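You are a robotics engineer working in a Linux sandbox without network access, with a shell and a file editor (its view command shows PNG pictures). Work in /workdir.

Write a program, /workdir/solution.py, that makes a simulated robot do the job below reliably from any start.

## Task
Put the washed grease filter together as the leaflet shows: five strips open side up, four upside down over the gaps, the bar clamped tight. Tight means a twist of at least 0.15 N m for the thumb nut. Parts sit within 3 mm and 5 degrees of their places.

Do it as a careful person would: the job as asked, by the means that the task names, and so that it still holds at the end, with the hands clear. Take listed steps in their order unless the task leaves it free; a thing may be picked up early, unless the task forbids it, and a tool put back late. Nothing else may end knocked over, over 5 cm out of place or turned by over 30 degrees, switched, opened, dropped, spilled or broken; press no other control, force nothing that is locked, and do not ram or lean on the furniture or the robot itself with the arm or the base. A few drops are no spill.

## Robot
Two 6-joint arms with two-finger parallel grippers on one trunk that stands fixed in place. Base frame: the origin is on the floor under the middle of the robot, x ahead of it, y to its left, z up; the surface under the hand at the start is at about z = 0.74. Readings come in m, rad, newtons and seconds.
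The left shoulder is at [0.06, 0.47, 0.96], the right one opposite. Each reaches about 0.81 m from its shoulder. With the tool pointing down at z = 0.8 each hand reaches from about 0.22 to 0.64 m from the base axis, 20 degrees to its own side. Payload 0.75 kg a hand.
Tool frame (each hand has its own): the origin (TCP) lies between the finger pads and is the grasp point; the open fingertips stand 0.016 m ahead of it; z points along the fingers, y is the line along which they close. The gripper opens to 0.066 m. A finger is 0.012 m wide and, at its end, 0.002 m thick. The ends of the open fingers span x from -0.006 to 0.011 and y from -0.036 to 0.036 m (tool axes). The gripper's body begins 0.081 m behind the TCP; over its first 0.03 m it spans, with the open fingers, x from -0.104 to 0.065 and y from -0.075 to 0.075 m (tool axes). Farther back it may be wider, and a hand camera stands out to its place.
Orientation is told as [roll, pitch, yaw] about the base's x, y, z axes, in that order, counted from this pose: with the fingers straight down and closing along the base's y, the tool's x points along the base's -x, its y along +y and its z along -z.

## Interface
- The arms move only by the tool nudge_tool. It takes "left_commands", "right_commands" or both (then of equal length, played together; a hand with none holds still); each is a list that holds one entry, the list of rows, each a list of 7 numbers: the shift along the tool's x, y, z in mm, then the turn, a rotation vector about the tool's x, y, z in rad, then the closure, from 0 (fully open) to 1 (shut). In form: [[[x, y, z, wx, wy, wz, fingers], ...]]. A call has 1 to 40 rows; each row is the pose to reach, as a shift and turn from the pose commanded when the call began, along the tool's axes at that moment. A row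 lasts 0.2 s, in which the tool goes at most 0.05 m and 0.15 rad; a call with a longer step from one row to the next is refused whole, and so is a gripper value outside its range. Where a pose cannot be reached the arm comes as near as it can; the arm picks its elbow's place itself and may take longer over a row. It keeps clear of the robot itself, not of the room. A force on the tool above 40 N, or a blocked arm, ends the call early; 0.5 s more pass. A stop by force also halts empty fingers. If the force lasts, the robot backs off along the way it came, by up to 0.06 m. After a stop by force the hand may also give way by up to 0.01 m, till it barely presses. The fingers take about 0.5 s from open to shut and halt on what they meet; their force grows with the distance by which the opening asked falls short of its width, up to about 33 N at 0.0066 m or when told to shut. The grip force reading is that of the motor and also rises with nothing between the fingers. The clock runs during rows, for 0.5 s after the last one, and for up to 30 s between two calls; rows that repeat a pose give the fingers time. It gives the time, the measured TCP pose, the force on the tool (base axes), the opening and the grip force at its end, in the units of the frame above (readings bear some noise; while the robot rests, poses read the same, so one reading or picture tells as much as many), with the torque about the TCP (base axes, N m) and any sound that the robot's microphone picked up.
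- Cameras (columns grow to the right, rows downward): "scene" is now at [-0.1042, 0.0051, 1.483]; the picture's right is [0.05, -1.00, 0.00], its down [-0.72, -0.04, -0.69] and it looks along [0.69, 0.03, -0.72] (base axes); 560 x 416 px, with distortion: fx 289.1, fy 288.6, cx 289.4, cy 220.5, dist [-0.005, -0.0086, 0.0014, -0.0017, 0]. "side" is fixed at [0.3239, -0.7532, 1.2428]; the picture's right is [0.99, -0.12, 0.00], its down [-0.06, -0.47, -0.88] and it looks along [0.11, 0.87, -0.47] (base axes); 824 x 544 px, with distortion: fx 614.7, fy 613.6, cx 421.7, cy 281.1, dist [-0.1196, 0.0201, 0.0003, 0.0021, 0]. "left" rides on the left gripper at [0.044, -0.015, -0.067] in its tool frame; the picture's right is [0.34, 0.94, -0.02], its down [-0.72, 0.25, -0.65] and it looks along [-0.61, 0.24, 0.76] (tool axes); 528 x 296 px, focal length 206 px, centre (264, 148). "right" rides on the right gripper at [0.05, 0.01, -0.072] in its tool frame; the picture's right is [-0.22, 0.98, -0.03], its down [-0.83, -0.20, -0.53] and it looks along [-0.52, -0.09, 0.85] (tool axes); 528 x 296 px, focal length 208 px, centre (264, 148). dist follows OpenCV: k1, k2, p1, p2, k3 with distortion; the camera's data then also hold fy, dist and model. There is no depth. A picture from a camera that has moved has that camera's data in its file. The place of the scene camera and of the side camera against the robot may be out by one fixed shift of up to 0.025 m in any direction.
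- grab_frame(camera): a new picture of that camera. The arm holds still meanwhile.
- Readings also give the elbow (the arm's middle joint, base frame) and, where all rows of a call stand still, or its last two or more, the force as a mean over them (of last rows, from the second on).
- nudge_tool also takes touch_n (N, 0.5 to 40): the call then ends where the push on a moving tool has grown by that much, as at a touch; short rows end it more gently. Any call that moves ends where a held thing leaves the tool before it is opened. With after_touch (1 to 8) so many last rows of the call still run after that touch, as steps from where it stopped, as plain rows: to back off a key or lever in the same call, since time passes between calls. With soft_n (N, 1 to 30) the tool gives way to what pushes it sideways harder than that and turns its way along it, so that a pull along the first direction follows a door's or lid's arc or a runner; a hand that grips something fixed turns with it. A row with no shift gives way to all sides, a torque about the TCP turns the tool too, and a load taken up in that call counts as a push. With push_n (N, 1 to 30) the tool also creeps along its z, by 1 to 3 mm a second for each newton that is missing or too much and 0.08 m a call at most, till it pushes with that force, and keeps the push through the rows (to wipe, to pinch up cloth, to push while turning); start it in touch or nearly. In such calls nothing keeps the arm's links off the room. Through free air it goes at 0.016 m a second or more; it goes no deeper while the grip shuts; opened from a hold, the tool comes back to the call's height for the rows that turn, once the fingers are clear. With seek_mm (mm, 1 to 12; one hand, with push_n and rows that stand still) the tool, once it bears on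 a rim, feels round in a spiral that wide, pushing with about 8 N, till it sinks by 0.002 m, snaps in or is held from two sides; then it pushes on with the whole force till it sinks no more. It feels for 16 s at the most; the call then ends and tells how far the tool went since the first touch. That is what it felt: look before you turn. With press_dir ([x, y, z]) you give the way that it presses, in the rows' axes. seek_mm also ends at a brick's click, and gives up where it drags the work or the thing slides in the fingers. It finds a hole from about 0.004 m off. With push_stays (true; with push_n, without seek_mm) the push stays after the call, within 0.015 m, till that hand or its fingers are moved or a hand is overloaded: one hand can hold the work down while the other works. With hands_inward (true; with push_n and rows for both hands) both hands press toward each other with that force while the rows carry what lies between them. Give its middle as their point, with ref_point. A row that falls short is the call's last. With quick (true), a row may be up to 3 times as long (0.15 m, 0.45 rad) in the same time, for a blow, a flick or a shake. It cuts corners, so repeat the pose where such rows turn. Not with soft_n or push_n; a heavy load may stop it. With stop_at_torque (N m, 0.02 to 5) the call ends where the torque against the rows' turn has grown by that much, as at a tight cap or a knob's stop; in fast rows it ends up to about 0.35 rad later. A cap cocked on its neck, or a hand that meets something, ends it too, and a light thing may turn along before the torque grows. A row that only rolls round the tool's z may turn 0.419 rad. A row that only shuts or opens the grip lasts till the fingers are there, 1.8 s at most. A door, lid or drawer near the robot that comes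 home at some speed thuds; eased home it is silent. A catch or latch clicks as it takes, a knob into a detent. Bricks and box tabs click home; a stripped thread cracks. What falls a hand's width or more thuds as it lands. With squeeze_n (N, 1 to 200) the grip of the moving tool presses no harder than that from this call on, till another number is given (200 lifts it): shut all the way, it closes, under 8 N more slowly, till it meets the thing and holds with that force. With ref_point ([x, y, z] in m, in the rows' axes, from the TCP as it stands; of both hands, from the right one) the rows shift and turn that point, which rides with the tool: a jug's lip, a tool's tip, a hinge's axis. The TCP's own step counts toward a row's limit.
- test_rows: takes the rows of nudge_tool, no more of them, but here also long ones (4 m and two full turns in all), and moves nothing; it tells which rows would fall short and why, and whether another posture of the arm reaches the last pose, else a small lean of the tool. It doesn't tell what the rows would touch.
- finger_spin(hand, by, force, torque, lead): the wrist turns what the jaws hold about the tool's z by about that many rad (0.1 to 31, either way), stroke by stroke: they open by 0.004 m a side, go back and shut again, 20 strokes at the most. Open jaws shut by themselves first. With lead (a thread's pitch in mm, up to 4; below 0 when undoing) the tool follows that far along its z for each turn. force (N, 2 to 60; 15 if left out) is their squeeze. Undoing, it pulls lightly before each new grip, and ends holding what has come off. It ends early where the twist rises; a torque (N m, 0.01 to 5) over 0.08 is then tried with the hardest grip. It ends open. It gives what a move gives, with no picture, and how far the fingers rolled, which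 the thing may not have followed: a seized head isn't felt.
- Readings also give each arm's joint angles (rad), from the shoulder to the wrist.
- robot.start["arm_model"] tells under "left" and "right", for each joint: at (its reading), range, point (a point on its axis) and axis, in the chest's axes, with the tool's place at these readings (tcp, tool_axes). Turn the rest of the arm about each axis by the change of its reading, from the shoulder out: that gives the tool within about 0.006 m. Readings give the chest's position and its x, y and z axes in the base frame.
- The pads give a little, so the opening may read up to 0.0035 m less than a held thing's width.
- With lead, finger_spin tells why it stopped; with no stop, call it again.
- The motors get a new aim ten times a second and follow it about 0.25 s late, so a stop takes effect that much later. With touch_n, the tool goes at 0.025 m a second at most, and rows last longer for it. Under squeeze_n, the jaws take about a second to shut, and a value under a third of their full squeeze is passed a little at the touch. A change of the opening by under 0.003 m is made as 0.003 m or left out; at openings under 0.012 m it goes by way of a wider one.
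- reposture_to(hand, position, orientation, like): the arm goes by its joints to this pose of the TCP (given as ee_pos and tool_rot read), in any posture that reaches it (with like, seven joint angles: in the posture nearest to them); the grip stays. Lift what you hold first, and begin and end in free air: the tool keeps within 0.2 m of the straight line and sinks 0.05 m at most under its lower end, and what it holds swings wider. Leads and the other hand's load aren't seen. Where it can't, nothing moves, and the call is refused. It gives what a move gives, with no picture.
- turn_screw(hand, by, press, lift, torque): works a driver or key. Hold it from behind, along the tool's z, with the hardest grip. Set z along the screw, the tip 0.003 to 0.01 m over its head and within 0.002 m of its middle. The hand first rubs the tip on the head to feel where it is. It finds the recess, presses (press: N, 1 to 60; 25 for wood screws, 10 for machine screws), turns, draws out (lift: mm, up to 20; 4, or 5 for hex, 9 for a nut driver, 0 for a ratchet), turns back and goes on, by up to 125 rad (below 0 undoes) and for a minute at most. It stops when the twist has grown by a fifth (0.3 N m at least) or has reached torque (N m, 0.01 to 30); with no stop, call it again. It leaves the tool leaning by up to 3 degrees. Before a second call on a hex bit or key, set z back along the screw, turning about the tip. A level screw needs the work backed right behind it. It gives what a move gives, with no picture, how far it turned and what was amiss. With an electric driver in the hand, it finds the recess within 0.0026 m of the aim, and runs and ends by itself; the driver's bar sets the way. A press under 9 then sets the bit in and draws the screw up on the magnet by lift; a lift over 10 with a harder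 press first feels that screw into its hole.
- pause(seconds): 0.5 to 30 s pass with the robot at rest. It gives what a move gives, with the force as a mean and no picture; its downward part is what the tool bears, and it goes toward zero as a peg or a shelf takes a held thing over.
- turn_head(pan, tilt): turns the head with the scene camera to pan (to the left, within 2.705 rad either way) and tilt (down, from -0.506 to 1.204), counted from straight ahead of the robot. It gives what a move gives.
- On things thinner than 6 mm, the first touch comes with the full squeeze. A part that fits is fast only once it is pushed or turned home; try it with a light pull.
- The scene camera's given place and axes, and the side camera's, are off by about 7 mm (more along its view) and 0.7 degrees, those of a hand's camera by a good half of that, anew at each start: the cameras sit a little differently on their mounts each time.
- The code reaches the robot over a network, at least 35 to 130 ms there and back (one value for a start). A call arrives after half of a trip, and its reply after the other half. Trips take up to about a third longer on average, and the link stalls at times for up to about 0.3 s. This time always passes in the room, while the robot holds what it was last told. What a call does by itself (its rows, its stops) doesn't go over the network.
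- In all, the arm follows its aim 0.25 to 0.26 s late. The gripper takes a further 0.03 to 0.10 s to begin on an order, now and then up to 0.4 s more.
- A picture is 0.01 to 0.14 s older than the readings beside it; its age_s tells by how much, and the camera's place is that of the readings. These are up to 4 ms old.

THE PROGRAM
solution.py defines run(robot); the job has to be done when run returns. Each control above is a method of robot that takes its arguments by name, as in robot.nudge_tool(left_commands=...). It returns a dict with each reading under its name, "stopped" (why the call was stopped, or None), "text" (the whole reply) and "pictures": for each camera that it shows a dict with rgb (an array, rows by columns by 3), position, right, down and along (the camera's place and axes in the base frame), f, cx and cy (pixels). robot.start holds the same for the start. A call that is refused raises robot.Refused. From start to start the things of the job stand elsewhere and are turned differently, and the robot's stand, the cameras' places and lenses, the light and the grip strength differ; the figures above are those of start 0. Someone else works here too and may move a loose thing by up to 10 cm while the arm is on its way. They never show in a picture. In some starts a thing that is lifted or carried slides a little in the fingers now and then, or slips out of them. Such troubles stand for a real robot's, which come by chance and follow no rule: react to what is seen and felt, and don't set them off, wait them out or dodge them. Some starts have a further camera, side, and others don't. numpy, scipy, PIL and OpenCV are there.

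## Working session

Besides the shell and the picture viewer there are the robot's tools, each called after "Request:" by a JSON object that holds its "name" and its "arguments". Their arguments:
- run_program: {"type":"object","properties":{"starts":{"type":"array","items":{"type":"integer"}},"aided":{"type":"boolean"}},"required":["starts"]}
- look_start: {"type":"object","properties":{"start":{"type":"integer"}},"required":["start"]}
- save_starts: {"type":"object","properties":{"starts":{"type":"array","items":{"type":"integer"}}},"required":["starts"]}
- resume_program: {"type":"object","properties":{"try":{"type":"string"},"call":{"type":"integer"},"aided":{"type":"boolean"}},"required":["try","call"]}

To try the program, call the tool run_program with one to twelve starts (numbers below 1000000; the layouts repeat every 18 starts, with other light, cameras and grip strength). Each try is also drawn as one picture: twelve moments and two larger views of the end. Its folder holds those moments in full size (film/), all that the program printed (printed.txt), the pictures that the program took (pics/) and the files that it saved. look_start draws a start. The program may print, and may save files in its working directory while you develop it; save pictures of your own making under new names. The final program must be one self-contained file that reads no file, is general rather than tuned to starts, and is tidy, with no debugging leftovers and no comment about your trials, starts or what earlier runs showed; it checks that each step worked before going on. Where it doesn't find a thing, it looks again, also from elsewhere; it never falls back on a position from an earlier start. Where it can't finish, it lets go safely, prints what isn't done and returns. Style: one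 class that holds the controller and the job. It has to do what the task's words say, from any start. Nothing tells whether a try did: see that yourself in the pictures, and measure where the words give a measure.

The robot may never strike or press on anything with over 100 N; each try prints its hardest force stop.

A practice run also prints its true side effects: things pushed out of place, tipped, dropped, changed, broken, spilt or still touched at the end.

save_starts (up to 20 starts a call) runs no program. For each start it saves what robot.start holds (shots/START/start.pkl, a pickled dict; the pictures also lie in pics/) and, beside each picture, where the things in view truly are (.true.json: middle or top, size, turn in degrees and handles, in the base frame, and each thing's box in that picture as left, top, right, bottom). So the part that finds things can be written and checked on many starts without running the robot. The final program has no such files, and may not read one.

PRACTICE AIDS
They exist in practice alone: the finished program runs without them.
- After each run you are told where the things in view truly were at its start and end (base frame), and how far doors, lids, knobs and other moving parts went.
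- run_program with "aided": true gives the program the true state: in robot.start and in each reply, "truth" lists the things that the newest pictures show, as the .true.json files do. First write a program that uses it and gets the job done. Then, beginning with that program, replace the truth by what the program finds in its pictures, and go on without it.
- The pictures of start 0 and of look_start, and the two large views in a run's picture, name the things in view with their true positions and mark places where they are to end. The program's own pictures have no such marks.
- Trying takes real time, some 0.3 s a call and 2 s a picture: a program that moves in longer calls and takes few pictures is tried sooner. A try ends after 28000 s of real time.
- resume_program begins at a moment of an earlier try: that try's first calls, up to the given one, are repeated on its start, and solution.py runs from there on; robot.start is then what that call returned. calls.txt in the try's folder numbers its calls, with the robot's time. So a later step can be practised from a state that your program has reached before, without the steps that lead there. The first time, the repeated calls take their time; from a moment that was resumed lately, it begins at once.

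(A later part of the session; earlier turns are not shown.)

View /tmp/ends.png

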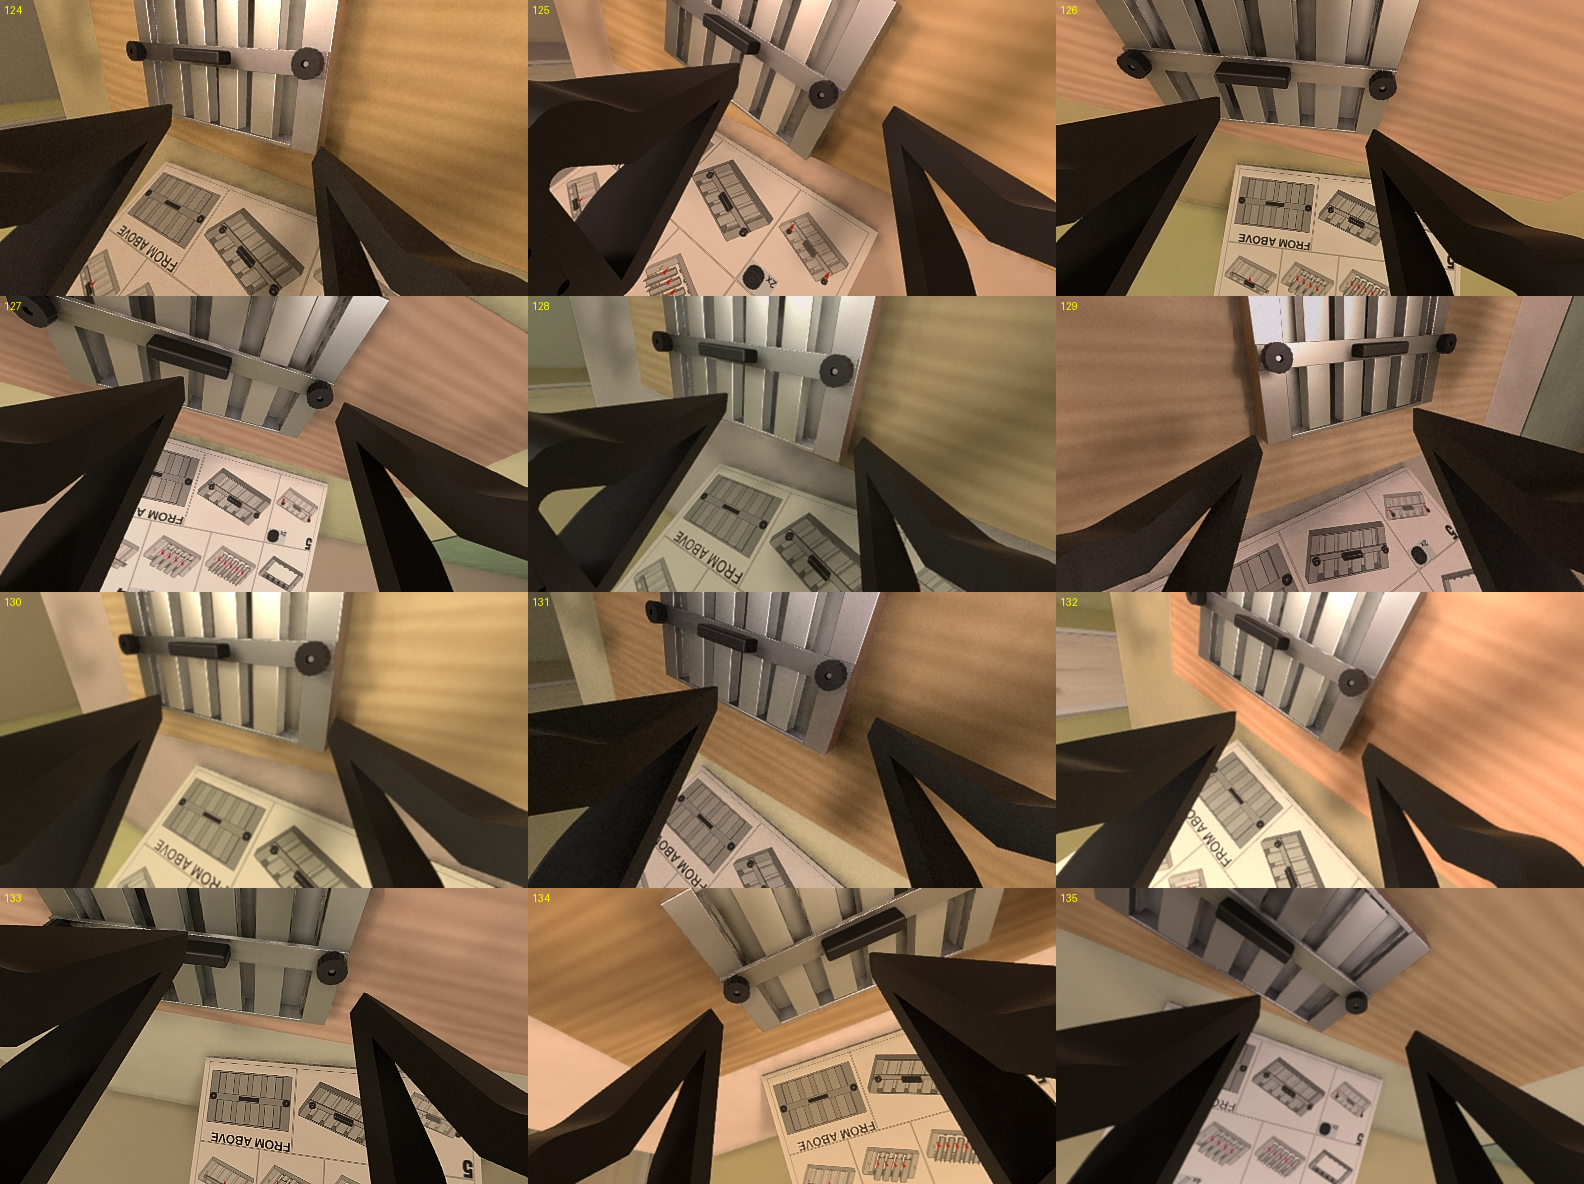

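```bash
cd /workdir && grep -n "^class \|^import \|^from \|open(\|print(\|imwrite\|\.save(\|TWIST =" solution.py; grep -n -i -E "#.*\b(trial|tries|run [0-9]|earlier|todo|hack)\b" solution.py; cmp solution.py dev/sol_042.py && echo final-ok; python3 - <<'E'
import numpy as np
S=[(495,33,480,-53),(516,57,518,36),(458,46,432,-56),(503,-8,417,-65),(475,90,490,-3),(527,21,468,32),(451,121,446,-45),(498,-45,409,-64),(517,57,423,-67),(443,138,434,17),(463,13,435,-56),(498,64,446,-30)]
print([round(np.hypot(a-c,b-d)) for a,b,c,d in S])
E
```

```text
7:import functools
8:import itertools
9:from types import SimpleNamespace as Record
11:import cv2
12:import numpy as np
13:from scipy.optimize import least_squares, linear_sum_assignment
14:from scipy.spatial.transform import Rotation
29:TWIST = Record(felt=0.08, enough=0.19, aim=0.24)
391:def footprint(shape, spacing=0.016):
396:    return apply(thing.pose, footprint(thing.shape))
929:class Setback(Exception):
933:class FilterAssembly:
1434:        points = footprint(part.shape, 0.005) * (0.6 if part.kind.name == "nut" else 1)
1627:        points = placed(spots, footprint(kind.shape))
1706:            points = placed(spots[shared], footprint(kind.shape, 0.05))
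2168:            print(f"Setback: {setback}")
2183:            print("Not done:", "; ".join(undone) or "nothing is put together")
2185:            print("The filter is put together and both nuts are tight.")
30:# The tries at putting a part in: how far it slips lengthwise, and how wide it is wiggled.
final-ok
[87, 21, 105, 103, 94, 60, 166, 91, 156, 121, 74, 107]
```

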